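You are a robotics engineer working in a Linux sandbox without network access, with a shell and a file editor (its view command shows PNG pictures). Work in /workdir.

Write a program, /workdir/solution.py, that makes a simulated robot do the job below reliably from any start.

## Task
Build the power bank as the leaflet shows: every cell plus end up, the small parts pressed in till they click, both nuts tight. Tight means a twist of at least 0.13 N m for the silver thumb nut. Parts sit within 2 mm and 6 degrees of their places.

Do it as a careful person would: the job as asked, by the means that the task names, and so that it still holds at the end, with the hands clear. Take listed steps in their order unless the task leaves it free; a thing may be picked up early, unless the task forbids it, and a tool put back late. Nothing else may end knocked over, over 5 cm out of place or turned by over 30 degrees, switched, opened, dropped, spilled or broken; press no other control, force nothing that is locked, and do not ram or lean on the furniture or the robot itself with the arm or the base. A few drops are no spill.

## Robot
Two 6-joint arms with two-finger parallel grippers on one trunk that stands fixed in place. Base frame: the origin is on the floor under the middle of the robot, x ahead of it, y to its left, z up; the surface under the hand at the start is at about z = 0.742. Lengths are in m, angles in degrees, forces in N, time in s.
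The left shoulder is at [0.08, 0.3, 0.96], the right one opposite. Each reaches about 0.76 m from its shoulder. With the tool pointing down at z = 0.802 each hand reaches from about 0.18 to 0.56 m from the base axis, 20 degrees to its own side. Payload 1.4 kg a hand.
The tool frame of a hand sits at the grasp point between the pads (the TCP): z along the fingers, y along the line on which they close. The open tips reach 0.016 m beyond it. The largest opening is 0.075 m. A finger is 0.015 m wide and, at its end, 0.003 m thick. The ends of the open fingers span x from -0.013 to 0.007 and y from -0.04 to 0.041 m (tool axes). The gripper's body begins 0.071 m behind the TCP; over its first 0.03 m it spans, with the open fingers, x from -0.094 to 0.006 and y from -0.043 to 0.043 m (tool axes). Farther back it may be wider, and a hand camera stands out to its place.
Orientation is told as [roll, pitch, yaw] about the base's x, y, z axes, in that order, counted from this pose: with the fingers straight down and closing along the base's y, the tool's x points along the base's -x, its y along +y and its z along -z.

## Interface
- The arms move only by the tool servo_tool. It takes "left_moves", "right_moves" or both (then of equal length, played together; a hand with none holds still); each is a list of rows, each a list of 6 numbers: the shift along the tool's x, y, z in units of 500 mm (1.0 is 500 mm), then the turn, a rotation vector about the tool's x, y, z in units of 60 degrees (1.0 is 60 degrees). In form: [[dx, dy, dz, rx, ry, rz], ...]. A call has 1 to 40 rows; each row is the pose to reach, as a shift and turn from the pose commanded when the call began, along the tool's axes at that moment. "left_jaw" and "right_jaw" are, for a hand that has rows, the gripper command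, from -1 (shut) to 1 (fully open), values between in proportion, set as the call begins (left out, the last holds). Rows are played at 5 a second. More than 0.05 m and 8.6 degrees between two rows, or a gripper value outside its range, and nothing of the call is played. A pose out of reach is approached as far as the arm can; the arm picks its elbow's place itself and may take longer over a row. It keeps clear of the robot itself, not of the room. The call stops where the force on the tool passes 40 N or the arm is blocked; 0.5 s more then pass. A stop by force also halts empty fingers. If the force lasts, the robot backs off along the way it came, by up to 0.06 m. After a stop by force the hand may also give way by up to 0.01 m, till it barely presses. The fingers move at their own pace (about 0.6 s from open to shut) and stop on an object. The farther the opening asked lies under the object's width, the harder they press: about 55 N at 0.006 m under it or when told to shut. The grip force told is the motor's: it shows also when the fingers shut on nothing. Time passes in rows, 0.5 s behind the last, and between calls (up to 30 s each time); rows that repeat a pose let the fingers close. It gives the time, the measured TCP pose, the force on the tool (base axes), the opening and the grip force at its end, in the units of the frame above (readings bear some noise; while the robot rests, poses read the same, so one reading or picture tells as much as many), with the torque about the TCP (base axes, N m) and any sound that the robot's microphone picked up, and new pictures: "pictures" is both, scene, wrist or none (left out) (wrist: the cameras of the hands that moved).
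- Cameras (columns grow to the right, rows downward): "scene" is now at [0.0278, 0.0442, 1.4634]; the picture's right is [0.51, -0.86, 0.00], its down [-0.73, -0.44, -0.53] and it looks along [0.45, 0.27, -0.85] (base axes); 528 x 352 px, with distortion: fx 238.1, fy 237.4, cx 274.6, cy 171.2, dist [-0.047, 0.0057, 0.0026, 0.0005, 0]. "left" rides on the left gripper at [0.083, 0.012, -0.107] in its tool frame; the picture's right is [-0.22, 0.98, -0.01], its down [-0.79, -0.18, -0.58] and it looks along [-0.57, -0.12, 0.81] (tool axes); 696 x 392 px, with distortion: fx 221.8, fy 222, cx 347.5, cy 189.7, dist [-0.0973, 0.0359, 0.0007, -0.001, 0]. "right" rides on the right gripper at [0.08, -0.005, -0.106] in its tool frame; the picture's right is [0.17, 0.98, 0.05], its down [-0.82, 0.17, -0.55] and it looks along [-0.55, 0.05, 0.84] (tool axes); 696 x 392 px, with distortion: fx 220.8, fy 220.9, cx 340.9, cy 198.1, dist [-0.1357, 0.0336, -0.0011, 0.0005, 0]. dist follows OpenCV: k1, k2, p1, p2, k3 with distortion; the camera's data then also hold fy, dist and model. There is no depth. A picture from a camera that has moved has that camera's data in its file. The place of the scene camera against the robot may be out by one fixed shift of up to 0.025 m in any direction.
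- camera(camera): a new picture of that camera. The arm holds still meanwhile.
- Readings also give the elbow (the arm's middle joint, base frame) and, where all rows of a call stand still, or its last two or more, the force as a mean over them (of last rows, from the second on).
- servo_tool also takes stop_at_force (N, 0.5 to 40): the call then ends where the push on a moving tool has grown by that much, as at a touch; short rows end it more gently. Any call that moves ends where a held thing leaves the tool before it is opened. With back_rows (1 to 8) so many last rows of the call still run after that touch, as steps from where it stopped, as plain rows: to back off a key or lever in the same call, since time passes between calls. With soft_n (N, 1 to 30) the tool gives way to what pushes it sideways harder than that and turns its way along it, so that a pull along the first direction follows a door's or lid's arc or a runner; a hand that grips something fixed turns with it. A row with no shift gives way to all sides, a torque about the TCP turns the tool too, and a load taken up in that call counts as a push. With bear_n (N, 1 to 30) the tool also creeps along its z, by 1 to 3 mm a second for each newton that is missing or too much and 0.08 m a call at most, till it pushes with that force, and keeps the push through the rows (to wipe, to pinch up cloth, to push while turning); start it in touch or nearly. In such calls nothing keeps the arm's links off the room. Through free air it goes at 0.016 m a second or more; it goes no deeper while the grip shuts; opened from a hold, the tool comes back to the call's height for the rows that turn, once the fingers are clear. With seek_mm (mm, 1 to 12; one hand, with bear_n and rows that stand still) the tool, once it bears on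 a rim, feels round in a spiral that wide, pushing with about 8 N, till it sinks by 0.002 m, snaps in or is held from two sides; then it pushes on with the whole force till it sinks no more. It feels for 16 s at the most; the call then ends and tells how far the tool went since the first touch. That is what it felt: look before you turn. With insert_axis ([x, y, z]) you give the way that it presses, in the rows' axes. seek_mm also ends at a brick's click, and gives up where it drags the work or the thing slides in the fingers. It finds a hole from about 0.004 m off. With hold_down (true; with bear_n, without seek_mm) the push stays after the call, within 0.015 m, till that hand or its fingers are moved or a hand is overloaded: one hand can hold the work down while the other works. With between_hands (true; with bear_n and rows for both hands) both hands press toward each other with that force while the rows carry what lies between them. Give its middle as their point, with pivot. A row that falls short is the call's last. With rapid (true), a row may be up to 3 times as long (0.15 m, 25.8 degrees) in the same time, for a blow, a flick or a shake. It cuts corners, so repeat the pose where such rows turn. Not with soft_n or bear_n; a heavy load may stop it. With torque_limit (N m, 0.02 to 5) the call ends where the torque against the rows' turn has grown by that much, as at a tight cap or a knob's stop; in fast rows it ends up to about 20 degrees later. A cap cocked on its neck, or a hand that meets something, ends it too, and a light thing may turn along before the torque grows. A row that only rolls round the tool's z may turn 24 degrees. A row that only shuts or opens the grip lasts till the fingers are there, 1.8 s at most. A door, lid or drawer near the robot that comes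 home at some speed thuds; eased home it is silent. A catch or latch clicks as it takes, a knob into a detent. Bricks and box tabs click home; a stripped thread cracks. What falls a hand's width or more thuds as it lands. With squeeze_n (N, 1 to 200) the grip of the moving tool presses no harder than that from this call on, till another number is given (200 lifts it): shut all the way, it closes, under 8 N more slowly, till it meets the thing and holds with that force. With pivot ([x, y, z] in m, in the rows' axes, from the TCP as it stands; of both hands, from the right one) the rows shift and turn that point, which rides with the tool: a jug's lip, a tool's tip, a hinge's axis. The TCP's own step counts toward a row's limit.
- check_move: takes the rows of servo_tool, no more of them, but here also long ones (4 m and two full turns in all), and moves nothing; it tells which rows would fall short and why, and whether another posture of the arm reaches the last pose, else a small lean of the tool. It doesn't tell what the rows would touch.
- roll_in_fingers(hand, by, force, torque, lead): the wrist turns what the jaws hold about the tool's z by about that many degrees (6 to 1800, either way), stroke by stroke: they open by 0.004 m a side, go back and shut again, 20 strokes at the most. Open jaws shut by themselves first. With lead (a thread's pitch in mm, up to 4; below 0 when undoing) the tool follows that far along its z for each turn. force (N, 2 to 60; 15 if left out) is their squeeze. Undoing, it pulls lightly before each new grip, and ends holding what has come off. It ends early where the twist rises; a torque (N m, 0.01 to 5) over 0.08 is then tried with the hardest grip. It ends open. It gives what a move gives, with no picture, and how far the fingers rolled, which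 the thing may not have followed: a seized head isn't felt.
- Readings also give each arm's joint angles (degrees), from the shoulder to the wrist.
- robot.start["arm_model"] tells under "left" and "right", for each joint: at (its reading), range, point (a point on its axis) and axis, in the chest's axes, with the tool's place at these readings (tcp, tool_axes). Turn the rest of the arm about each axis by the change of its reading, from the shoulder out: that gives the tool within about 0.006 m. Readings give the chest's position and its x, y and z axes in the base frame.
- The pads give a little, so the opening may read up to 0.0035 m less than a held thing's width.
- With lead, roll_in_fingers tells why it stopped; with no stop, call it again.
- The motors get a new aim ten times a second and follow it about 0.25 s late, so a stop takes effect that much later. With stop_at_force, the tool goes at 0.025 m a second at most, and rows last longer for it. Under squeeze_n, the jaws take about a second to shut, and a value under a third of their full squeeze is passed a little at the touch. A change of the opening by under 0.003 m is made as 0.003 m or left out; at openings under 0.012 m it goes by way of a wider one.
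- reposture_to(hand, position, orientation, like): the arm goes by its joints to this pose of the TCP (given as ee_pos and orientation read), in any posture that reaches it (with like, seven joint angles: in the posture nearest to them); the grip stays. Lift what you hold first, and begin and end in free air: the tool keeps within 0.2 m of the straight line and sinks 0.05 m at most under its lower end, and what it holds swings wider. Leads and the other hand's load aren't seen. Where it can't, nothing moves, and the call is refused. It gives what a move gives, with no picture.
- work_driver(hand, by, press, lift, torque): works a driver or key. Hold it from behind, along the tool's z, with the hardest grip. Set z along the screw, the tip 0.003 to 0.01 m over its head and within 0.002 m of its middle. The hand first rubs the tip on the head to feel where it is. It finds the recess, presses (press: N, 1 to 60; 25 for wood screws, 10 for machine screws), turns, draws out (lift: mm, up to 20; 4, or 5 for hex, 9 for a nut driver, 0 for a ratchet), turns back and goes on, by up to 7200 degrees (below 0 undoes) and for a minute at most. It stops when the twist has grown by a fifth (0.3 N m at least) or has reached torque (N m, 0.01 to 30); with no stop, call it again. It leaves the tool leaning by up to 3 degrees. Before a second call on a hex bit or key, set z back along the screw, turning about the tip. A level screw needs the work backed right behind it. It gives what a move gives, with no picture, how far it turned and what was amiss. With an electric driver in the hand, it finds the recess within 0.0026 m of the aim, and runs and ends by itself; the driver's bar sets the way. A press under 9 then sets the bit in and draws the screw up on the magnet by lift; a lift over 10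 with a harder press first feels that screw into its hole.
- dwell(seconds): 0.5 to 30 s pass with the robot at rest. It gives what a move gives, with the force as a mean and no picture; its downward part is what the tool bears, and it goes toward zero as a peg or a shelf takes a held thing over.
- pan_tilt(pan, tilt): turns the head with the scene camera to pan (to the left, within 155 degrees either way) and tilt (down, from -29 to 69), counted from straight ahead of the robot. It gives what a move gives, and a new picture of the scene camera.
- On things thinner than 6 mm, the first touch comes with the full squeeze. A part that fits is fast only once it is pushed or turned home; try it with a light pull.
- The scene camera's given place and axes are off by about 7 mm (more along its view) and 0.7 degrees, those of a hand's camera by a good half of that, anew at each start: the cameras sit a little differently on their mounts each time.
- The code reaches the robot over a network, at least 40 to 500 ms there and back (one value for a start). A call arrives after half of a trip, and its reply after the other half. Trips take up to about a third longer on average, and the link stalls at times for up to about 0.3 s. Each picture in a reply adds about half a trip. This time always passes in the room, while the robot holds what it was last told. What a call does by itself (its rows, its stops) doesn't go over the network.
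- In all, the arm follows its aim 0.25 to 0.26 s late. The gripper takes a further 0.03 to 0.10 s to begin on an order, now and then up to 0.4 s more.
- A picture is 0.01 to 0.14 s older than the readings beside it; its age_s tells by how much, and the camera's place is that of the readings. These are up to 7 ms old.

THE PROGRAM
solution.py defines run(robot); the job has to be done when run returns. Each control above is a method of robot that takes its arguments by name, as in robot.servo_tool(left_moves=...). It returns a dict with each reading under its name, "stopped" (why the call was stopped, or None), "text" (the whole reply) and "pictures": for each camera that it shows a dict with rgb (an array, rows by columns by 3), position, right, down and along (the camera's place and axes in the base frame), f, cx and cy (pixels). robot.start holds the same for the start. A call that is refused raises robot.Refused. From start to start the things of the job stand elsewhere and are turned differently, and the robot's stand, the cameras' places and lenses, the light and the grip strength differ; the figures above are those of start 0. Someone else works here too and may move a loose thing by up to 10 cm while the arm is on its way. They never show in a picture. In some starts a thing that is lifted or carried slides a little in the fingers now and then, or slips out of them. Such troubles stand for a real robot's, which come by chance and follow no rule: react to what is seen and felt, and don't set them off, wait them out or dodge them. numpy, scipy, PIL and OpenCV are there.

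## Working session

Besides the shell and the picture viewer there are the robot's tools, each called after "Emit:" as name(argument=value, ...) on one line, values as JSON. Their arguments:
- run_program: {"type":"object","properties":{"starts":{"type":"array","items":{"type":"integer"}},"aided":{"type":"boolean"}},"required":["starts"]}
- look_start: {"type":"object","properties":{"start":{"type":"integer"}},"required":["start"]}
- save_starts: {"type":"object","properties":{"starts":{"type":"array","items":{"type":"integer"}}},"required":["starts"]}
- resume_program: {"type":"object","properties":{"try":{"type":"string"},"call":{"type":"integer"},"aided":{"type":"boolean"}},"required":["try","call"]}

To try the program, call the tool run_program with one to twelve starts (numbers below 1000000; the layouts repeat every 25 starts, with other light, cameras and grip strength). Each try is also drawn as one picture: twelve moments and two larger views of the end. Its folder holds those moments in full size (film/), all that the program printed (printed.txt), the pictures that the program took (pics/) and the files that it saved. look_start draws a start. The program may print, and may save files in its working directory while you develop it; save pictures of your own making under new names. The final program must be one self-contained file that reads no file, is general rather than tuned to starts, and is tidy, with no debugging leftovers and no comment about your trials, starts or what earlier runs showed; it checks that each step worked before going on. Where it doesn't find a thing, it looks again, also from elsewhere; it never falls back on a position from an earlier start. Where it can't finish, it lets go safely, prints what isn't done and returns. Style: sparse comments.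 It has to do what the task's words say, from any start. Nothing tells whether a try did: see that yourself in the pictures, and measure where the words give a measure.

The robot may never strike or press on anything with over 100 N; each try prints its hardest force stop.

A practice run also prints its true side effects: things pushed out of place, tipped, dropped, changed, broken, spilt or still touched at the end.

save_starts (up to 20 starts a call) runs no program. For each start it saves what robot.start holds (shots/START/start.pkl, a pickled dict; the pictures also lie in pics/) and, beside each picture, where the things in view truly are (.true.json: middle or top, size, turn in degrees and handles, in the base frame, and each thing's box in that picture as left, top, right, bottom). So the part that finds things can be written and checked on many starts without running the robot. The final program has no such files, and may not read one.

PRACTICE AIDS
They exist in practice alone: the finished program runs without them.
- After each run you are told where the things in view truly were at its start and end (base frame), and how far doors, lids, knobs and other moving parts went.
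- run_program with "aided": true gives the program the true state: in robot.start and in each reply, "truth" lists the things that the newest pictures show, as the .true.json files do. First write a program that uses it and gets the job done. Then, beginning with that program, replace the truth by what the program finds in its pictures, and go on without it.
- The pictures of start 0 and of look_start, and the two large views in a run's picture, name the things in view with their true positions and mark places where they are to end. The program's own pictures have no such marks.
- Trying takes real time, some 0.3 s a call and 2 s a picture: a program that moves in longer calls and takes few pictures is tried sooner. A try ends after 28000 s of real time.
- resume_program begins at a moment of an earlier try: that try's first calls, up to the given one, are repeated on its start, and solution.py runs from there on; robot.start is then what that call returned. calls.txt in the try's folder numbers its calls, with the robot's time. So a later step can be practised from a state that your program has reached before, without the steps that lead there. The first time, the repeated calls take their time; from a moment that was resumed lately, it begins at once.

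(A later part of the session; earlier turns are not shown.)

```bash
cd /workdir && cat src/40_arm.py src/50_rig.py
```

```text
# ---------------------------------------------------------------- moving an arm

SHOULDER_ONLY, WRIST_ONLY = np.eye(6)[1], np.arange(6) > 2


class Arm:
    """An arm driven joint by joint. Its angles are true ones, unless they are called readings."""

    STICTION = DEG * np.array([0.4, 1.0, -0.9, 0.65, 0.6, 0.55])
    DRAG = DEG * np.array([0.25, 0.9, 0.5, 0.5, 0.45, 0.38])
    STIFFNESS = np.array([75, 70, 70, 15, 10, 10])

    def __init__(self, robot, side):
        self.robot, self.side, self.outward = robot, side, 1 if side == "left" else -1
        self.base = np.array([0.06, 0.3 * self.outward, 0.96])
        self.read(robot.start)
        self.command, self.aim = self.read_pose, self.reading
        self.calibration = Calibration(self.base, inv(self.read_pose) @ camera_pose(robot.start["pictures"][side]))
        self.lens = Lens(robot.start["pictures"][side])
        self.bias, self.residual = DEG * np.array([0, -0.25, 0, 0, 0, 0]), np.eye(4)
        self.held, self.grip, self.heard, self.view = None, None, "", None
        self.rest = inverse(self.base, pose(tool_axes(self.outward * 55 * DEG, 10 * DEG), (0.2, 0.5 * self.outward, 1)))

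    def read(self, reply):
        angles, s = DEG * np.array(reply[self.side + "_joint angles"]), -self.outward
        self.reading = (angles[[0, 1, 3, 4, 5, 6]] - [0, 0, 0, 0, np.pi / 2, 0]) * [s, 1, 1, 1, s, s]
        R = Rotation.from_euler("xyz", reply[self.side + "_orientation"], degrees=True).as_matrix()
        self.read_pose = pose(R * [-1, 1, -1], reply[self.side + "_ee_pos"])
        self.gap = reply[self.side + "_finger_gap"]
        self.force, self.torque = np.array(reply[self.side + "_force"]), np.array(reply[self.side + "_ft_torque"])

    @property
    def clicked(self):
        return "snap" in self.heard or "click" in self.heard

    @property
    def q(self):
        return self.reading + self.calibration.error(self.reading)

    @property
    def tool(self):
        return self.tool_at(self.q)

    def tool_at(self, q):
        return self.calibration.stand @ forward(self.base, q) @ self.residual

    def joints(self, T):
        return inverse(self.base, inv(self.calibration.stand) @ T @ inv(self.residual))

    def room(self, q):
        return np.minimum(joint_room(q), joint_room(q - self.calibration.values[:6]))

    def aim_for(self, q):
        return q - self.calibration.error(q - self.calibration.values[:6]) + self.bias

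    def line(self, T, step=6 * MM):
        """Joint angles along a straight way of the tool."""
        move = offset(self.tool, T)
        count = int(max(norm(move[:3]), 0.15 * norm(move[3:])) / step) + 1
        return self.joints(self.tool @ nudges(np.linspace(0 * move, move, count + 1)[1:]))

    def swung(self, q, height):
        """The joints after the shoulder alone has raised the tool."""
        return q + SHOULDER_ONLY * height / jacobian(self.base, q)[2, 1]

    def yielding(self, q, point, force):
        """How far the aims must lie beyond the joints to exert the force at the point."""
        return force @ jacobian(self.base, q, point)[:3] / self.STIFFNESS

    def hand(self, gap=None, load=None):
        """Balls that cover the hand, its camera and a load, in the tool's frame."""
        shape, grip = load or (self.held and self.held.shape, self.grip)
        parts = [gripper_balls(round(self.gap if gap is None else gap, 3)), moved(self.calibration.mount, CAMERA_BALLS)]
        return np.concatenate(parts + ([moved(grip, shape.balls())] if shape else []))

    def balls(self, q, hand):
        T, joints, _ = chain(self.base, q)
        links = [np.c_[np.linspace(joints[k], joints[k + 1], 6), [radius] * 6] for k, radius in ((1, 0.06), (2, 0.06), (3, 0.05))]
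        return moved(self.calibration.stand, np.concatenate(links + [moved(T @ self.residual, hand)]))

    def play(self, aims, gap=None, **options):
        """Sends the motors through the given aims; returns why that was cut short, if it was."""
        steps = [(self.aim, self.command)]
        for aim in aims:
            start, move = steps[-1][0], offset(steps[-1][1], forward(self.base, aim))
            count = int(max(norm(move[:3]) / 0.028, norm(move[3:]) / (8 * DEG), abs(aim - start)[:5].max() / (4 * DEG))) + 1
            steps += [(a, forward(self.base, a)) for a in np.linspace(start, aim, count + 1)[1:]]
        if gap is not None:
            options[self.side + "_jaw"] = float(np.clip(gap / 0.0375 - 1, -1, 1))
        for k in range(1, len(steps), 40):
            rows = [(offset(self.command, T) / np.repeat([0.5, 60 * DEG], 3)).tolist() for _, T in steps[k:k + 40]]
            reply = self.robot.servo_tool(**{self.side + "_moves": rows}, **options)
            self.aim, self.command = steps[k:k + 40][-1]
            self.read(reply)
            self.heard += str(reply.get("heard") or "")
            if reply["stopped"] or "out of reach" in reply["text"]:
                trace("STOP", reply["stopped"], reply["text"].partition("out of reach")[2][:150])
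                self.let_up(reply)
                return reply["stopped"] or f"the {self.side} arm fell short"
        return None

    def let_up(self, reply):
        """Commands the pose that is read, so that the command is known again."""
        self.aim, self.command = self.reading, self.read_pose
        with contextlib.suppress(self.robot.Refused):
            self.read(self.robot.reposture_to(hand=self.side, position=reply[self.side + "_ee_pos"],
                                              orientation=reply[self.side + "_orientation"],
                                              like=reply[self.side + "_joint angles"]))

    def trail(self, path):
        """Aims that lead the joints along the path in spite of their friction."""
        path = np.array([self.q, *path])
        leads = self.DRAG * np.tanh((path[1:] - path[np.maximum(np.arange(len(path) - 1) - 4, 0)]) / (0.3 * DEG))
        return [self.aim_for(q) + lead for q, lead in zip(path[1:], leads)]

    def shiver(self, aim, joints=1.0, size=2.2, count=14):
        """A fading shiver, which leaves sticky joints at their aim."""
        return [aim + k * self.STICTION * joints for k in np.linspace(size, 0.6, count) * (-1) ** np.arange(count)] + [aim]

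    def stir(self, aim, size, count=24):
        """A trembling of all joints about the aim, by which a part finds its way in."""
        swell = size * np.sin(np.linspace(0.5, np.pi, count)) ** 0.5
        phases = np.arange(count)[:, None] * [1.3, 3.1, 2.6, 1.9, 1.5, 2.2] + RANDOM.uniform(0, 7, 6)
        return aim + swell[:, None] * np.sin(phases) * self.STICTION * [0.7, 1, 0.7, 1, 1, 1]

    def picture(self):
        picture = self.robot.camera(camera=self.side)["pictures"][self.side]
        return View(picture, self.calibration, self.reading, self.gap)


# ---------------------------------------------------------------- two arms in the room

class Rig:
    """Moves both arms clear of things and of each other, and looks with their cameras."""

    CRUISE, CHEST_EDGE = 0.135, (0.145, 0.965)
    # Bearing from the work, distance from the shoulder, lean, turn and height of the first looks.
    SURVEY = [(55, 0.30, 5, 0, 0.93), (45, 0.46, 30, -20, 0.96), (22, 0.50, 25, -60, 0.92), (10, 0.42, -10, -95, 0.92),
              (20, 0.33, 0, 0, 0.98), (0, 0.36, 10, 50, 0.92), (-8, 0.46, 15, 85, 0.92), (-20, 0.45, 25, 35, 0.96),
              (0, 0.52, 40, 10, 0.925), (8, 0.40, 25, -10, 0.92)]

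    def __init__(self, robot):
        self.robot, self.arms, self.scene = robot, [Arm(robot, side) for side in ("left", "right")], None

    def other(self, arm):
        return self.arms[arm is self.arms[0]]

    def work_centre(self):
        """Roughly the middle of the work, which lies to the left of the large blue mat."""
        view = View(self.robot.camera(camera="scene")["pictures"]["scene"])
        tone = (view.rgb + 4.0) / np.median(view.rgb[100:250, 150:380] + 4.0, axis=(0, 1))
        v, u = np.nonzero((tone[..., 2] > 1.6 * tone[..., 0]) & (tone[..., 2] > 0.5))
        blue, ahead = view.on_level(np.c_[u, v], TABLE_GUESS), 0.52 * unit(view.T[:3, 2] * [1, 1, 0])
        blue = blue[norm((blue - ahead)[:, :2]) < 0.45]
        if len(blue) < 300:
            return ahead
        mat = np.median(blue, axis=0)
        return mat + 0.2 * rot(2, 0.6 * np.arctan2(mat[1], mat[0]))[:, 1]

    def survey(self):
        for arm in self.arms:
            arm.play([arm.aim_for(arm.rest)], gap=0.02)
        centre, views = self.work_centre(), []
        for arm in self.arms:
            s, towards = arm.outward, np.arctan2(*(centre - arm.base)[1::-1])
            for aside, distance, lean, turn, z in self.SURVEY:
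                bearing = s * min(s * towards + aside * DEG, 40 * DEG)
                place = (*(arm.base + distance * rot(2, bearing)[:, 0])[:2], z)
                aim = arm.aim_for(arm.joints(pose(tool_axes(bearing + s * turn * DEG, lean * DEG), place)))
                arm.play([aim] * 3)
                views.append(arm.picture())
            arm.play([arm.aim_for(arm.rest)])
        self.scene = Scene(views)

    def clearance(self, arm, q, hand, skip=()):
        balls = arm.balls(q, hand)
        from_chest = (norm(np.maximum(balls[6:, [0, 2]] - self.CHEST_EDGE, 0)) - balls[6:, 3]).min()
        return min(from_chest, self.scene.clearance(balls, (*skip, *(a.held for a in self.arms))))

    def apart(self, arm, hand):
        """A function that tells how far the arm would be from the other one."""
        other = self.other(arm)
        theirs = other.balls(other.q, other.hand())
        large = theirs[theirs[:, 3] > 0.02]
        tree = cKDTree(theirs[:, :3])

        def distance(q):
            mine = arm.balls(q, hand)
            mine = np.r_[mine[::4], mine[mine[:, 3] > 0.02]]
            to_large = (norm(mine[:, None, :3] - large[:, :3]) - large[:, 3]).min(1)
            return (np.minimum(to_large, tree.query(mine[:, :3], distance_upper_bound=0.12)[0] - 8 * MM) - mine[:, 3]).min()

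        return distance

    def rise(self, arm, q, hand, skip=()):
        """A way up to the cruising height, as straight as reach and room allow."""
        path, wanted = [q], min(self.clearance(arm, q, hand, skip), 0.012)
        choices = sorted(itertools.product((1, 0.5), (0, 0.3, 0.7, 1.2, -0.5), (0, 0.6, -0.6), (0, 2, 4, -3)),
                         key=lambda c: 1 - c[0] + abs(c[1]) + 2 * abs(c[2]) + abs(c[3]) / 3)
        while len(path) < 25:
            T = arm.tool_at(path[-1])
            if (moved(T, hand) @ [0, 0, 1, -1]).min() > self.scene.level + self.CRUISE:
                break
            inward, step, best = unit((arm.base - T[:3, 3]) * [1, 1, 0]), min(4 + 2 * len(path), 20) * MM, (-9, None)
            side = np.cross(UP, inward)
            for up, back, aside, lean in choices:
                turn = about(T[:3, 3], cv2.Rodrigues(side * lean * step)[0])
                q = arm.joints(shift(*step * (up * UP + back * inward + aside * side)) @ turn @ T)
                if arm.room(q) >= min(arm.room(path[-1]), 2 * DEG):
                    best = max(best, (self.clearance(arm, q, hand, skip), q), key=lambda item: item[0])
                    if best[0] > wanted - 0.5 * MM:
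                        break
            if best[1] is None:
                best = wanted, path[-1] - 2 * step * SHOULDER_ONLY
            wanted = min(max(wanted, best[0] - 4 * MM), 0.012)
            path.append(best[1])
        return path

    def route(self, arm, goal, hand, skip):
        """A free way for the arm, as the part that leaves the work and the rest, or None."""
        def between(a, b):
            return list(np.linspace(a, b, int(abs(b - a).max() / (2.4 * DEG)) + 2)[1:])

        def free(q):
            return (apart(q) > distance and (moved(arm.tool_at(q), hand) @ [0, 0, 1, -1]).min() > self.scene.level + 0.05
                    and self.clearance(arm, q, hand) > 0.02)

        apart = self.apart(arm, hand)
        distance = min(0.045, apart(arm.q) - 2 * MM)
        up, down = (list(itertools.takewhile(lambda q: apart(q) > distance, self.rise(arm, q, balls, skip)))
                    for q, balls in ((arm.q, arm.hand()), (goal, hand)))
        if not down or not up:
            return None
        ends = [(q, down[:k][::-1]) for k, q in enumerate(down) if free(q)]
        tucked = [q + share * (arm.rest - q) * [0, 1, 1, 1, 1, 0] for q in (up[-1], down[-1]) for share in (0.2, 0.5, 1)]
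        around = [q + RANDOM.normal(0, size * DEG, 6) for q in (up[-1], down[-1]) for size in np.linspace(4, 25, 15)]
        nodes = (ends or [(down[-1], down[:-1][::-1])]) + [(q, None) for q in tucked + around if arm.room(q) > 0 and free(q)]
        starts = [k for k, q in enumerate(up) if free(q)] or [len(up) - 1]
        queue, reached, order = [], set(), itertools.count()

        def expand(cost, first, path):
            for k, (q, tail) in enumerate(nodes):
                total = cost + norm(q - (first + path)[-1])
                heapq.heappush(queue, (total + norm(q - goal), next(order), total, k, first, path))

        for k in starts:
            expand(norm(up[k] - up[0]), up[:k + 1], [])
        while queue:
            _, _, cost, k, first, path = heapq.heappop(queue)
            steps = between((first + path)[-1], nodes[k][0])
            if k not in reached and all(map(free, steps[:-1])):
                if nodes[k][1] is not None:
                    return first[1:], path + steps + nodes[k][1]
                reached.add(k)
                expand(cost, first, path + steps)
        return None

    def travel(self, arm, goal, gap=None, skip=()):
        hand, other = arm.hand(gap), self.other(arm)
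        way = self.route(arm, goal, hand, skip)
        if way is None and goal is not arm.rest:
            for mover in (other,) if self.route(other, other.rest, other.hand(), ()) else (arm, other):
                self.park(mover)
            way = self.route(arm, goal, hand, skip)
        if way is None:
            raise Trouble(f"the {arm.side} arm finds no free way")
        up, onward = way
        if up and gap is not None:
            self.follow(arm, arm.trail(up))
            up = []
        aims = arm.trail(up + onward)
        self.follow(arm, aims + aims[-1:], gap=gap)

    def follow(self, arm, aims, **options):
        arm.view = self.other(arm).view = None
        stopped = arm.play(aims, **options)
        if stopped:
            raise Trouble(stopped)

    def park(self, arm):
        self.travel(arm, arm.rest)

    def look(self, arm):
        """A placed view from where the arm stands; it also tells where the hand truly is."""
        if arm.view is None:
            view = arm.view = arm.picture()
            view.mask_hand(2)
            self.scene.landmarks.place(view)
            view.cov = view.cov + np.diag(np.repeat([0.05 * MM, 0.02 * DEG], 3) ** 2)
            arm.residual = inv(arm.calibration.stand @ forward(arm.base, arm.q)) @ view.tool
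        if arm.held:
            arm.held.T = arm.tool @ arm.grip
        arm.view.hands = self.hand_planes(self.other(arm))
        return arm.view

    @staticmethod
    def hand_planes(arm):
        camera = apply(arm.calibration.mount, corners((-0.024, -0.024, -0.04), (0.024, 0.07, 0))[[0, 2, 4, 6, 1, 3, 5, 7]])
        return hull_planes(apply(arm.tool, np.r_[hand_hulls(arm.gap), [camera]])) + [0, 0, 0, 0.5 * MM]

    def watch(self, arm, points, eyes=(), slopes=(25, 60), near=0.13, skip=()):
        """Brings the arm's camera to where it sees the points well, across the sight of the given eyes."""
        middle, lens, hand = points.mean(0), arm.lens, arm.hand()
        own = hull_planes(hand_hulls(arm.gap)) + [0, 0, 0, 8 * MM]
        solids = np.concatenate([self.hand_planes(self.other(arm))] + [
            thing.shape.planes(thing.T) - [0, 0, 0, MM] for thing in self.scene.things
            if thing not in skip and norm(thing.middle - middle) < 0.15 + thing.radius])
        lean, turn, roll, distance, u, v = RANDOM.uniform((-15, -180, -25, near, 0.15, 0.12), (55, 180, 25, 0.4, 0.85, 0.85), (12000, 6)).T
        R = tool_axes(turn * DEG, lean * DEG, roll * DEG)
        sights = apply(arm.calibration.mount, unit(lens.rays(np.c_[u, v] * lens.size)) * distance[:, None])
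        tools = np.r_[[arm.tool], pose(R, middle - (R @ sights[..., None])[..., 0])]
        q, cameras = arm.joints(tools), tools @ arm.calibration.mount
        ways = cameras[:, :3, 3] - middle
        slope = np.arcsin(unit(ways)[:, 2]) / DEG
        worth = (arm.room(q) > 5 * DEG) * np.exp(-abs(slope - np.clip(slope, *slopes)) / 15) / np.maximum(norm(ways), near)
        for eye in eyes:
            worth *= norm(np.cross(unit(ways), unit(eye - middle)))
        worth *= (tools[:, 2, 3] > self.scene.level + 0.075) * np.where(np.arange(len(q)), 1, 1.3)
        best, apart = (0.0, None), self.apart(arm, hand)
        for k in np.argsort(-worth)[:400]:
            if worth[k] <= best[0]:
                break
            uv, eye = lens.project(apply(inv(cameras[k]), points)), cameras[k, :3, 3]
            seen = (abs(uv / lens.size - 0.5) < 0.45).all(1) & ~hidden(eye, points, solids)
            seen &= ~hidden(arm.calibration.mount[:3, 3], apply(inv(tools[k]), points), own)
            if (worth[k] * seen.mean() > best[0] and self.clearance(arm, q[k], hand) > 0.025 - 0.01 * (k == 0)
                    and apart(q[k]) > 0.07 - 0.02 * (k == 0)):
                best = worth[k] * seen.mean(), k
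        if best[1] is None:
            return False
        if best[1]:
            self.travel(arm, q[best[1]])
        return True
```

```bash
cd /workdir && cat src/60_grasp.py src/70_job.py
```

```text
# ---------------------------------------------------------------- choosing grasps

# Place (x, y), direction and width of each pinch, the heights of the fingertips and of the part there, and a cost.
PINCHES = {
    "pink cell": [(0, 0, 0, 18, 55, 65, 0)],
    "green cell": [(0, 0, 0, 18, 55, 65, 0)],
    "contact plate": [(x, 0, 0, 44, z, 4, abs(x) / 25 + (z == 0)) for x in (0, -20, 20, -40, 40) for z in (-2.5, 0)],
    "charge board": [(x, 0, 0, 36, 0.3, 2.6, abs(x) / 25) for x in (0, -16, 16)],
    "lamp chip": [(0, 0, turn, 18, 2, 5, 0) for turn in (0, 90)],
    "port block": [(0, 0, 0, 30, 6, 15, 0), (0, 0, 90, 16, 6, 15, 0)],
    "sleeve": [(x, 0, 0, 54, 52, 70, abs(x) / 25) for x in (0, -20, 20, -40, 40)],
    "top plate": [(x, 0, 0, 54, 0.5, 6, abs(x) / 25) for x in (0, -20, 20, -40, 40)],
    "nut": [(0, 0, 0, 20, 4.5, 13, 0)],
    "button": [(0, 0, 0, 12.3, 7.5, 14, 0)],
    "dome": [(0, 0, 0, 25.8, 7.5, 13.2, 0)],
}
SYMMETRY = {"lamp chip": 4, "port block": 2, "sleeve": 2}
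PAD = MM * np.array([(x, 0, z) for x in np.arange(-9, 6.6, 0.5) for z in np.arange(-5, 14.1, 0.5) if z + abs(x) < 20])
# A hand that comes with a twist turns the part into line as it shuts.
Grasp = collections.namedtuple("Grasp", "T approach width opening cost")
Plan = collections.namedtuple("Plan", "cost thing arm grasp goal")


@functools.lru_cache(4)
def grasps(shape):
    """The poses of a hand that pinches the shape, in the shape's frame."""
    found, scale = [], shape.scale
    for (x, y, turn, width, tip, top, cost), lean in itertools.product(PINCHES[shape.name], range(-45, 71, 5)):
        pad = PAD @ tool_axes(0, lean * DEG).T
        z = tip * scale - pad[:, 2].min()
        touching = pad[(pad[:, 2] + z > 0) & (pad[:, 2] + z < top * scale)]
        T = pose(tool_axes(0, lean * DEG), (-touching[:, 0].mean(), 0, z))
        twists = (0, 12, -12, 24, -24, 35, -35) if width > 30 else (0,)
        for angle, twist in itertools.product(range(turn, 360, 15 if shape.round else 180), twists):
            opening = width * scale / np.cos(twist * DEG) + 16 * MM * abs(np.tan(twist * DEG)) + 14 * MM
            if opening < 0.084:
                poses = shift(x * scale, y * scale) @ spin(2, DEG * np.array([angle, angle + twist])) @ T
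                found.append(Grasp(*poses, width * scale, min(opening, 0.075), cost + (lean / 50) ** 2 + abs(twist) / 8))
    return found


def alike(shape, T):
    """All poses in which the shape looks the same."""
    count = 24 if shape.round else SYMMETRY.get(shape.name, 1)
    return T @ spin(2, np.arange(count) * 2 * np.pi / count)


def strain(arm, tools, lift):
    """A cost that grows as the tool poses, also when lifted, come near the limits of the arm."""
    room = np.minimum(*(arm.room(arm.joints(shift(z=z) @ tools)) for z in (0, lift)))
    return np.where(room > 0, 3 * np.exp(-abs(room) / (7 * DEG)), np.inf)


class Handler(Rig):
    """Picks parts up and steers them to their places."""

    STRADDLE, PITCH, TIGHT = 0.036, 0.75 * MM, 0.22

    def choose_grasp(self, thing, goal, release, hover):
        """The cheapest plan to take the thing to the goal, over which the hand works between two heights."""
        shape, rooms, options = thing.shape, {}, []
        candidates, goals = grasps(shape), alike(shape, goal)
        poses, approaches = (np.array(column) for column in list(zip(*candidates))[:2])

        def crowding(arm, T, gap):
            key = arm, round(gap, 3), T.round(3).tobytes()
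            if key not in rooms:
                rooms[key] = self.clearance(arm, arm.joints(T), arm.hand(gap, (None, None)), [thing])
            return 1.5 * np.exp(-rooms[key] / (4 * MM)) if rooms[key] > -MM else np.inf

        for arm in self.arms:
            picking = strain(arm, thing.T @ approaches, (20 if "cell" in shape.name else 5) * MM)
            picking += [grasp.cost for grasp in candidates] + 10 * abs((thing.T @ poses)[:, 2, 1])
            costs = picking + 1.5 * strain(arm, shift(z=release) @ goals[:, None] @ poses, hover - release)
            options += [Plan(costs[i, k], thing, arm, candidates[k], goals[i]) for i, k in np.argwhere(costs < 16)]
        best = Plan(np.inf, thing, None, None, None)
        for cost, _, arm, grasp, T in sorted(options, key=lambda plan: plan.cost):
            if cost > best.cost:
                break
            cost += crowding(arm, thing.T @ grasp.approach, grasp.opening)
            if cost < best.cost:
                cost += crowding(arm, shift(z=release) @ T @ grasp.T, grasp.width + 0.005)
                turned = moved(shift(z=3 * MM) @ thing.T @ grasp.approach @ inv(grasp.T), shape.balls())
                if cost < best.cost and (np.allclose(grasp.T, grasp.approach) or self.scene.clearance(turned, [thing]) > 0):
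                    best = Plan(cost, thing, arm, grasp, T)
        return best

    def choose_stopover(self, thing, goal, release, hover):
        """A plan that sets the thing down where a new grasp leads on to the goal; its cost covers both."""
        shape, start, candidates = thing.shape, thing.T, grasps(thing.shape)
        spots = self.scene.free_spots(thing)[:, None] @ spin(2, np.arange(24) * 15 * DEG)
        poses, approaches, _, _, own = (np.array(column) for column in zip(*candidates))
        coming, going = np.full((2,) + spots.shape[:2], np.inf)
        for arm in self.arms:
            picking = strain(arm, start @ approaches, 5 * MM) + 10 * abs((start @ poses)[:, 2, 1])
            placing = strain(arm, shift(z=release) @ alike(shape, goal)[:, None] @ poses, hover - release).min(0)
            for total, costs in (coming, own + picking), (going, own + placing + shape.round * (poses[:, 1, 1] < 0.99) * 99):
                for k in np.argsort(costs)[:min(12, (costs < 16).sum())]:
                    np.minimum(total, costs[k] + strain(arm, spots @ poses[k], 5 * MM), out=total)
        going = np.min([np.roll(going, k, 1) for k in range(0, 24, 24 // len(alike(shape, goal)))], axis=0)
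        remoteness = sum(norm(spots[..., :2, 3] - arm.base[:2]) for arm in self.arms)
        costs = coming + np.minimum(going, 30) + 3 * remoteness + RANDOM.uniform(0, 0.5, going.shape)
        best = Plan(np.inf, thing, None, None, None)
        for tried in range(25):
            k = np.unravel_index(costs.argmin(), costs.shape)
            if costs[k] == np.inf or (tried > 5 and best.cost < 30):
                break
            costs += 3 * np.exp(-norm(spots[..., :3, 3] - spots[k][:3, 3]) / 0.05 - norm(spots[..., :3, 0] - spots[k][:3, 0]) * (not shape.round))
            plan = self.choose_grasp(thing, spots[k], MM, 8 * MM)
            thing.T = spots[k]
            onward = min(self.choose_grasp(thing, goal, release, hover).cost, 30 + 20 * remoteness[k])
            thing.T = start
            best = min(best, plan._replace(cost=plan.cost + onward), key=lambda plan: plan.cost)
        return best

    def settle(self, arm, goal, miss, tries=6):
        """Steers the joints to the goal till the miss, in shares of what is allowed, is small enough."""
        aim, T = arm.aim_for(goal), arm.tool_at(goal)
        way = arm.trail(arm.line(T))
        for k in range(tries):
            self.follow(arm, way + arm.shiver(aim))
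            self.look(arm)
            trace("   miss", (arm.tool - T)[:3, 3] / MM, round(miss(), 1), round(arm.view.support))
            if miss() < 1 + 0.2 * k:
                break
            aim, way = aim + (arm.joints(T) - arm.q) / min(1.2 + 0.6 * k, 2.5), []

    def pick(self, arm, thing, grasp):
        above = self.rise(arm, arm.joints(thing.T @ grasp.approach), arm.hand(grasp.opening), [thing])
        self.travel(arm, above[min(3, len(above) - 1)], grasp.opening)
        before = thing.T
        fit([thing.doubt(3, 0.5, 0.5, 3)], [self.look(arm)], self.scene.things)
        trace("  seen", (thing.T - before)[:3, 3] / MM, round(thing.agreement, 2), round(arm.view.support))

        T = thing.T @ grasp.approach
        allowed = MM * np.array([1.5, 1.5, 1.5 if thing.shape.box[1, 2] > 30 else 0.6])
        self.settle(arm, arm.joints(T), lambda: (abs(arm.tool - T)[:3, 3] / allowed).max())
        self.follow(arm, [arm.aim] * 9, gap=0, squeeze_n=6)
        self.follow(arm, [arm.aim] * 2, gap=0, squeeze_n=30)
        arm.held, arm.grip = thing, inv(self.look(arm).tool) @ thing.T @ grasp.approach @ inv(grasp.T)
        arm.grip = shift(y=(inv(grasp.T) - arm.grip)[1, 3]) @ arm.grip
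        trace("  gap", arm.gap / MM, round(grasp.width / MM, 1))
        self.gauge(arm, [], [arm], (0.5, 0.5))

    def gauge(self, arm, seats, arms, slip=(1.5, 2.0)):
        """Finds the held part and its seats in new pictures."""
        views, held = [self.look(a) for a in arms], arm.held
        R, p = inv(arm.grip)[:3, :3], inv(arm.grip)[:3, 3]
        lever = np.block([[R, skew(p) @ R], [0 * R, R]]) * np.r_[MM * np.array([slip[0], 0.6, slip[0]]), DEG * np.array([0.7, slip[1], 0.7])]
        held.cov, before = lever @ lever.T, [seat.T for seat in seats]
        search(held, views, self.scene.things)
        fit([held] + [seat.doubt(0.7, 0.1, 0.01, 0.7) for seat in seats], views, self.scene.things, loose_views=True)
        trace("   gauge", offset(arm.grip, inv(arm.view.tool) @ held.T) / np.repeat([MM, DEG], 3), round(held.agreement, 2), *[(offset(b, s.T) / np.repeat([MM, DEG], 3), round(float(s.agreement), 2)) for b, s in zip(before, seats)])
        arm.residual = inv(arm.calibration.stand @ forward(arm.base, arm.q)) @ arm.view.tool
        arm.grip = inv(arm.tool) @ held.T

    def trim(self, arm, miss, tolerance):
        """Steers by the wrist alone, which moves finest, till the miss is within the tolerance."""
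        for k in range(5):
            now = miss(arm.q)
            trace("    trim", now / MM, round(arm.view.support))
            if abs(now).max() < tolerance * (1 + 0.15 * k):
                break
            J = np.array([(miss(arm.q + step) - now) * 1000 for step in np.diag(WRIST_ONLY) / 1000]).T
            step = np.linalg.solve(J.T @ J + 1e-4 * np.eye(6), -J.T @ now) * (0.7 if k else 0.95)
            self.follow(arm, arm.shiver(arm.aim + np.clip(step, -1.5 * DEG, 1.5 * DEG), WRIST_ONLY))
            self.look(arm)

    def enter(self, arm, seat, entry, play, hover=3.5 * MM):
        """Lines the held part up over its seat, whose mouth is at the height entry, and tells whether it went in."""
        held = arm.held
        keys = held.shape.bounds() * [not held.shape.round, 0, 0]

        def aside(T):
            return (apply(T, keys) - apply(seat.at(), keys))[:, :2].ravel()

        def landing(q):
            return arm.swung(q, (seat.at(entry) - arm.tool_at(q) @ arm.grip)[2, 3])

        def miss(q):
            return aside(arm.tool_at(landing(q)) @ arm.grip)

        def inside():
            self.look(arm)
            depth = seat.at(entry)[2, 3] - apply(held.T, keys)[:, 2].max()
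            trace("   depth", offset(seat.at(entry), held.T) / np.repeat([MM, DEG], 3), arm.force)
            if entry < 2.5 * MM:
                return depth > -MM and abs(aside(held.T)).max() < play + 0.5 * MM
            return depth > min(0.6 * entry, 2 * MM) and abs(aside(held.T)).max() < play + 1.5 * MM

        self.gauge(arm, seat.things, self.arms)
        self.settle(arm, arm.swung(arm.joints(seat.at(entry) @ inv(arm.grip)), hover),
                    lambda: max(abs(miss(arm.q)).max(), abs(held.T[2, 3] - seat.at(entry + hover)[2, 3])) / (2.5 * MM))
        self.trim(arm, miss, max(0.6 * play, 0.5 * MM))
        down, touch = arm.swung(arm.q, -MM) - arm.q, arm.aim + landing(arm.q) - arm.q
        self.follow(arm, np.linspace(arm.aim, touch + 4 * down + arm.DRAG * SHOULDER_ONLY, 8))
        if inside():
            return True
        if entry > 2.5 * MM:
            self.follow(arm, arm.stir(touch, 2.2, 36) + np.linspace(-2, 4.5, 36)[:, None] * down)
        return inside()

    def sink(self, arm, seat, height):
        drop = arm.held.T[2, 3] - seat.at(height)[2, 3]
        if drop > 0.5 * MM:
            way = arm.trail(arm.line(shift(z=-drop - MM) @ arm.tool, 1.2 * MM))
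            self.follow(arm, [aim + (-1) ** k * 1.5 * arm.STICTION * WRIST_ONLY for k, aim in enumerate(way)] + way[-1:])

    def set_down(self, arm, goal):
        self.travel(arm, arm.joints(shift(z=8 * MM) @ goal @ inv(arm.grip)))
        self.follow(arm, arm.shiver(arm.aim_for(arm.joints(shift(z=8 * MM) @ goal @ inv(arm.grip)))))
        self.gauge(arm, [], [arm])
        self.follow(arm, arm.trail(arm.line(shift(z=goal[2, 3] - arm.held.T[2, 3] - 2 * MM) @ arm.tool, 1.5 * MM)))
        self.gauge(arm, [], [arm])
        thing = arm.held
        self.let_go(arm)
        thing.T = pose(rot(2, heading(thing.T @ inv(goal))) @ goal[:3, :3], (*thing.T[:2, 3], goal[2, 3]))

    def let_go(self, arm):
        thing, width = arm.held, arm.gap
        gaps = [min(width + extra, 0.075) for extra in (0.014, 0.01, 0.006)]
        gap = next((g for g in gaps if self.clearance(arm, arm.q, arm.hand(g, (None, None))) > MM), gaps[-1])
        self.follow(arm, [arm.aim] * 4, gap=gap)
        arm.held = None
        self.back_off(arm, thing)

    def back_off(self, arm, thing):
        self.follow(arm, arm.trail(self.rise(arm, arm.q, arm.hand(), [thing])[1:4]))

    def press(self, thing, top, arms=None):
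        """Pushes the thing down with shut fingers, harder and harder, and tells whether it clicked."""
        spot, options = apply(thing.T, top), []
        for arm, lean, turn in itertools.product(arms or self.arms, range(-20, 56, 5), range(0, 360, 15)):
            R = tool_axes(turn * DEG, lean * DEG)
            T = pose(R, spot - R @ [np.clip(lean, -5, 5) * MM, 0, FINGER[0, 0]])
            options.append((float(strain(arm, T, 0.01)) + (lean / 30) ** 2 + 3 * norm(arm.tool[:3, 3] - spot), arm, T))
        for cost, arm, T in sorted(options, key=lambda option: option[0]):
            q = arm.joints(T)
            if (cost < 20 and arm.room(q + arm.yielding(q, spot, -35 * UP)) > 0
                    and self.clearance(arm, q, arm.hand(0), [thing]) > 1.5 * MM):
                break
        else:
            raise Trouble(f"no hand can press the {thing}")

        self.travel(arm, arm.swung(q, 0.012), 0)
        above = arm.tool_at(arm.swung(q, 7 * MM))
        self.settle(arm, arm.joints(above), lambda: norm((arm.tool - above)[:2, 3]) / (1.2 * MM))
        touch = arm.aim + arm.swung(arm.q, T[2, 3] - arm.tool[2, 3]) - arm.q + arm.DRAG * SHOULDER_ONLY
        self.follow(arm, np.linspace(arm.aim, touch, 6))
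        clicked = self.push(arm, spot)
        self.back_off(arm, thing)
        return clicked

    def push(self, arm, spot, **options):
        """Pushes down at the spot, harder and harder, and tells whether something clicked."""
        q, arm.heard, extra = arm.q, "", np.zeros(3)
        for force in (8, 15, 21, 27, 33):
            stopped = arm.play(np.linspace(arm.aim, arm.aim_for(q) + arm.yielding(q, spot, extra - force * UP), 6), **options)
            extra += [0.3, 0.3, 0.7] * np.clip(arm.force - force * UP, -4, 4)
            trace("   press", force, arm.force, arm.heard)
            if arm.clicked or stopped:
                break
        self.follow(arm, np.linspace(arm.aim, arm.aim_for(q), 8))
        return arm.clicked

    def start_nut(self, arm, seat, entry):
        """Sets the held nut on its stud, and tries with a light pull whether the thread has taken it."""
        self.enter(arm, seat, entry, 0.4 * MM, 7 * MM)
        q = arm.q
        pull = arm.swung(q, seat.at(entry + 4.5 * MM)[2, 3] - arm.held.T[2, 3])
        self.follow(arm, arm.shiver(arm.aim_for(pull), SHOULDER_ONLY, 1.6))
        self.look(arm)
        if arm.held.T[2, 3] > seat.at(entry + MM)[2, 3]:
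            return False
        self.follow(arm, arm.shiver(arm.aim_for(q), size=1.5))
        return True

    def choose_stroke(self, nut):
        """The arm, and its grasps on the nut one after another, for the longest clockwise stroke."""
        options = []
        for arm, grasp in itertools.product(self.arms, grasps(nut.shape)[::24]):
            if grasp.T[0, 2] > np.sin(12 * DEG):
                outward = np.arctan2(*apply(inv(nut.T), arm.base)[1::-1]) + np.pi
                poses = spin(2, outward - np.arange(-112, 113, 7) * DEG) @ grasp.T
                good = [arm.room(q) > 3 * DEG and self.clearance(arm, q, arm.hand(0.036), [nut]) > 3 * MM
                        for q in arm.joints(nut.T @ poses)]
                runs = [list(run) for fine, run in itertools.groupby(range(len(poses)), good.__getitem__) if fine]
                options += [(len(run) - 3 * grasp.T[0, 2], arm, poses[run]) for run in runs if len(run) > 3]
        if not options:
            raise Trouble("no hand can turn the nut")
        return max(options, key=lambda option: option[0])[1:]

    def straddle(self, arm, nut, grasp):
        T = nut.T @ grasp
        if norm(offset(arm.tool, T) / np.repeat([6 * MM, 20 * DEG], 3)) > 1:
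            self.travel(arm, arm.swung(arm.joints(T), 0.018), self.STRADDLE)
            self.look(arm)
        self.settle(arm, arm.joints(T), lambda: norm((arm.tool - T)[:3, 3]) / (1.5 * MM))

    def stroke(self, arm, tools):
        """Turns with a grip so light that it slips on a snug nut, and swings back open."""
        way = arm.joints(tools)
        slid_off = arm.play([arm.aim] * 7 + arm.trail(way), gap=0, squeeze_n=8)
        back = way[:norm(way - arm.q).argmin() + 1][::-1]
        trace("  stroke", round(arm.gap / MM, 1), (arm.tool - tools[-1])[:3, 3] / MM)
        self.follow(arm, [arm.aim] * 4 + arm.trail([*back, back[-1]]), gap=self.STRADDLE)
        return not slid_off

    def twist_home(self, arm, nut, grasp):
        """Turns the nut in small steps with a hard grip, and tells whether it came tight."""
        def twist(count):
            for _ in range(count):
                turns.append(arm.joints(about(nut.middle, rot(2, -2.5 * DEG * len(turns))) @ start))
                self.follow(arm, [aim + turns[-1] - turns[0]] * 3)
                yield (arm.torque + np.cross(arm.tool[:3, 3] - nut.middle, arm.force))[2]

        self.straddle(arm, nut, grasp)
        start, aim, turns, twists = arm.tool, arm.aim, [arm.q], [0, 0]
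        friction = np.mean(list(twist(4))[1:])
        self.follow(arm, [arm.aim] * 7, gap=0, squeeze_n=50)
        for reading in twist(16):
            twists.append(reading - friction)
            if np.mean(twists[-3:]) > self.TIGHT or twists[-1] > 1.8 * self.TIGHT:
                break
        trace("  twist", round(friction, 2), np.round(np.array(twists) * 100))
        self.follow(arm, [arm.aim_for(arm.q)] * 2)
        self.follow(arm, [arm.aim] * 4, gap=self.STRADDLE)
        return np.mean(twists[-3:]) > 0.8 * self.TIGHT

    def screw(self, nut, seat, height):
        """Spins the nut down from the given height over its seat and tightens it."""
        nut.T = seat.at()
        arm, poses = self.choose_stroke(nut)
        advance, middle = self.PITCH * 7 * (len(poses) - 1) / 360, max(len(poses) // 2 - 4, 0)
        for _ in range(8):
            gripped = False
            for k in range(int(max(height, 0.7 * MM) / advance) + 1):
                nut.T = seat.at(max(height - (k + 1) * advance, 0))
                if not gripped or k % 5 == 0:
                    self.straddle(arm, nut, poses[0])
                gripped = self.stroke(arm, nut.T @ poses)
            self.follow(arm, arm.trail(arm.joints(nut.T @ poses[:middle + 1])))
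            if self.twist_home(arm, nut, poses[middle]):
                self.back_off(arm, nut)
                return
            height = 0
        raise Trouble("the nut does not come tight")


# ---------------------------------------------------------------- the job

class Seat:
    """A part's place, given in millimetres on the first of some things that mark it."""

    def __init__(self, things, at, z):
        self.things, self.T = things, shift(*things[0].shape.scale * np.array([*at, z]))

    def at(self, height=0.0):
        return self.things[0].T @ shift(z=height) @ self.T


class Builder(Handler):
    def inspect(self, thing, seat, height=1.0):
        """How far the thing is from its seat, as a shift and a turn."""
        views = [self.look(arm) for arm in self.arms]
        fit([t.doubt(0.7, 0.1, 0.01, 0.7) for t in seat.things], views, self.scene.things)
        thing.T = seat.at(0.5 * height * MM)
        thing.rating = search(thing.doubt(0.7, height, 1, 1), views, self.scene.things)
        fit([thing], views, self.scene.things)
        miss = offset(seat.at(), thing.T)
        trace("  inspect", thing, miss / np.repeat([MM, DEG], 3), round(thing.rating, 2), round(thing.agreement, 2), apply(inv(self.scene.holder.T), thing.T[:3, 3]) / thing.shape.scale)
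        return miss

    def bring(self, things, seat, entries, release, tolerance):
        """Puts the handiest of the things into the seat; heights over the seat are in millimetres."""
        scale = things[0].shape.scale
        task = seat.at(), release * scale, (entries[0] + 8) * scale
        for _ in range(4):
            cost, thing, arm, grasp, goal = min((self.choose_grasp(t, *task) for t in things), key=lambda plan: plan.cost)
            stopover = cost > 9 and self.choose_stopover(thing, *task)
            if not stopover or stopover.cost >= cost + 3:
                break
            trace("stopover", thing, stopover.arm.side, round(stopover.cost, 1), round(cost, 1), stopover.goal[:3, 3] / MM)
            self.pick(stopover.arm, thing, stopover.grasp)
            self.set_down(stopover.arm, stopover.goal)
        if arm is None:
            raise Trouble(f"no grasp for the {thing}")
        trace(thing, arm.side, round(cost, 1), "lean", round(np.arccos(-grasp.T[2, 2]) / DEG))
        seat.T = seat.T @ inv(seat.at()) @ goal
        self.pick(arm, thing, grasp)
        above = seat.at((entries[0] + 8) * scale)
        self.travel(arm, arm.joints(above @ inv(arm.grip)))
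        edges = thing.shape.balls()[::len(thing.shape.balls()) // 24, :3]
        points = np.r_[apply(above, edges), apply(seat.at(entries[-1] * scale), edges[::3])]
        self.watch(self.other(arm), points, [self.look(arm).eye], skip=[thing])
        for entry, depth, play in zip(entries, [entry + 6 for entry in entries[1:]] + [release], tolerance):
            if not any(self.start_nut(arm, seat, entry * scale) if thing.shape.name == "nut" else self.enter(arm, seat, entry * scale, play * MM) for _ in range(8)):
                raise Trouble(f"the {thing} does not go into its place")
            self.sink(arm, seat, depth * scale)
        return arm, thing
```

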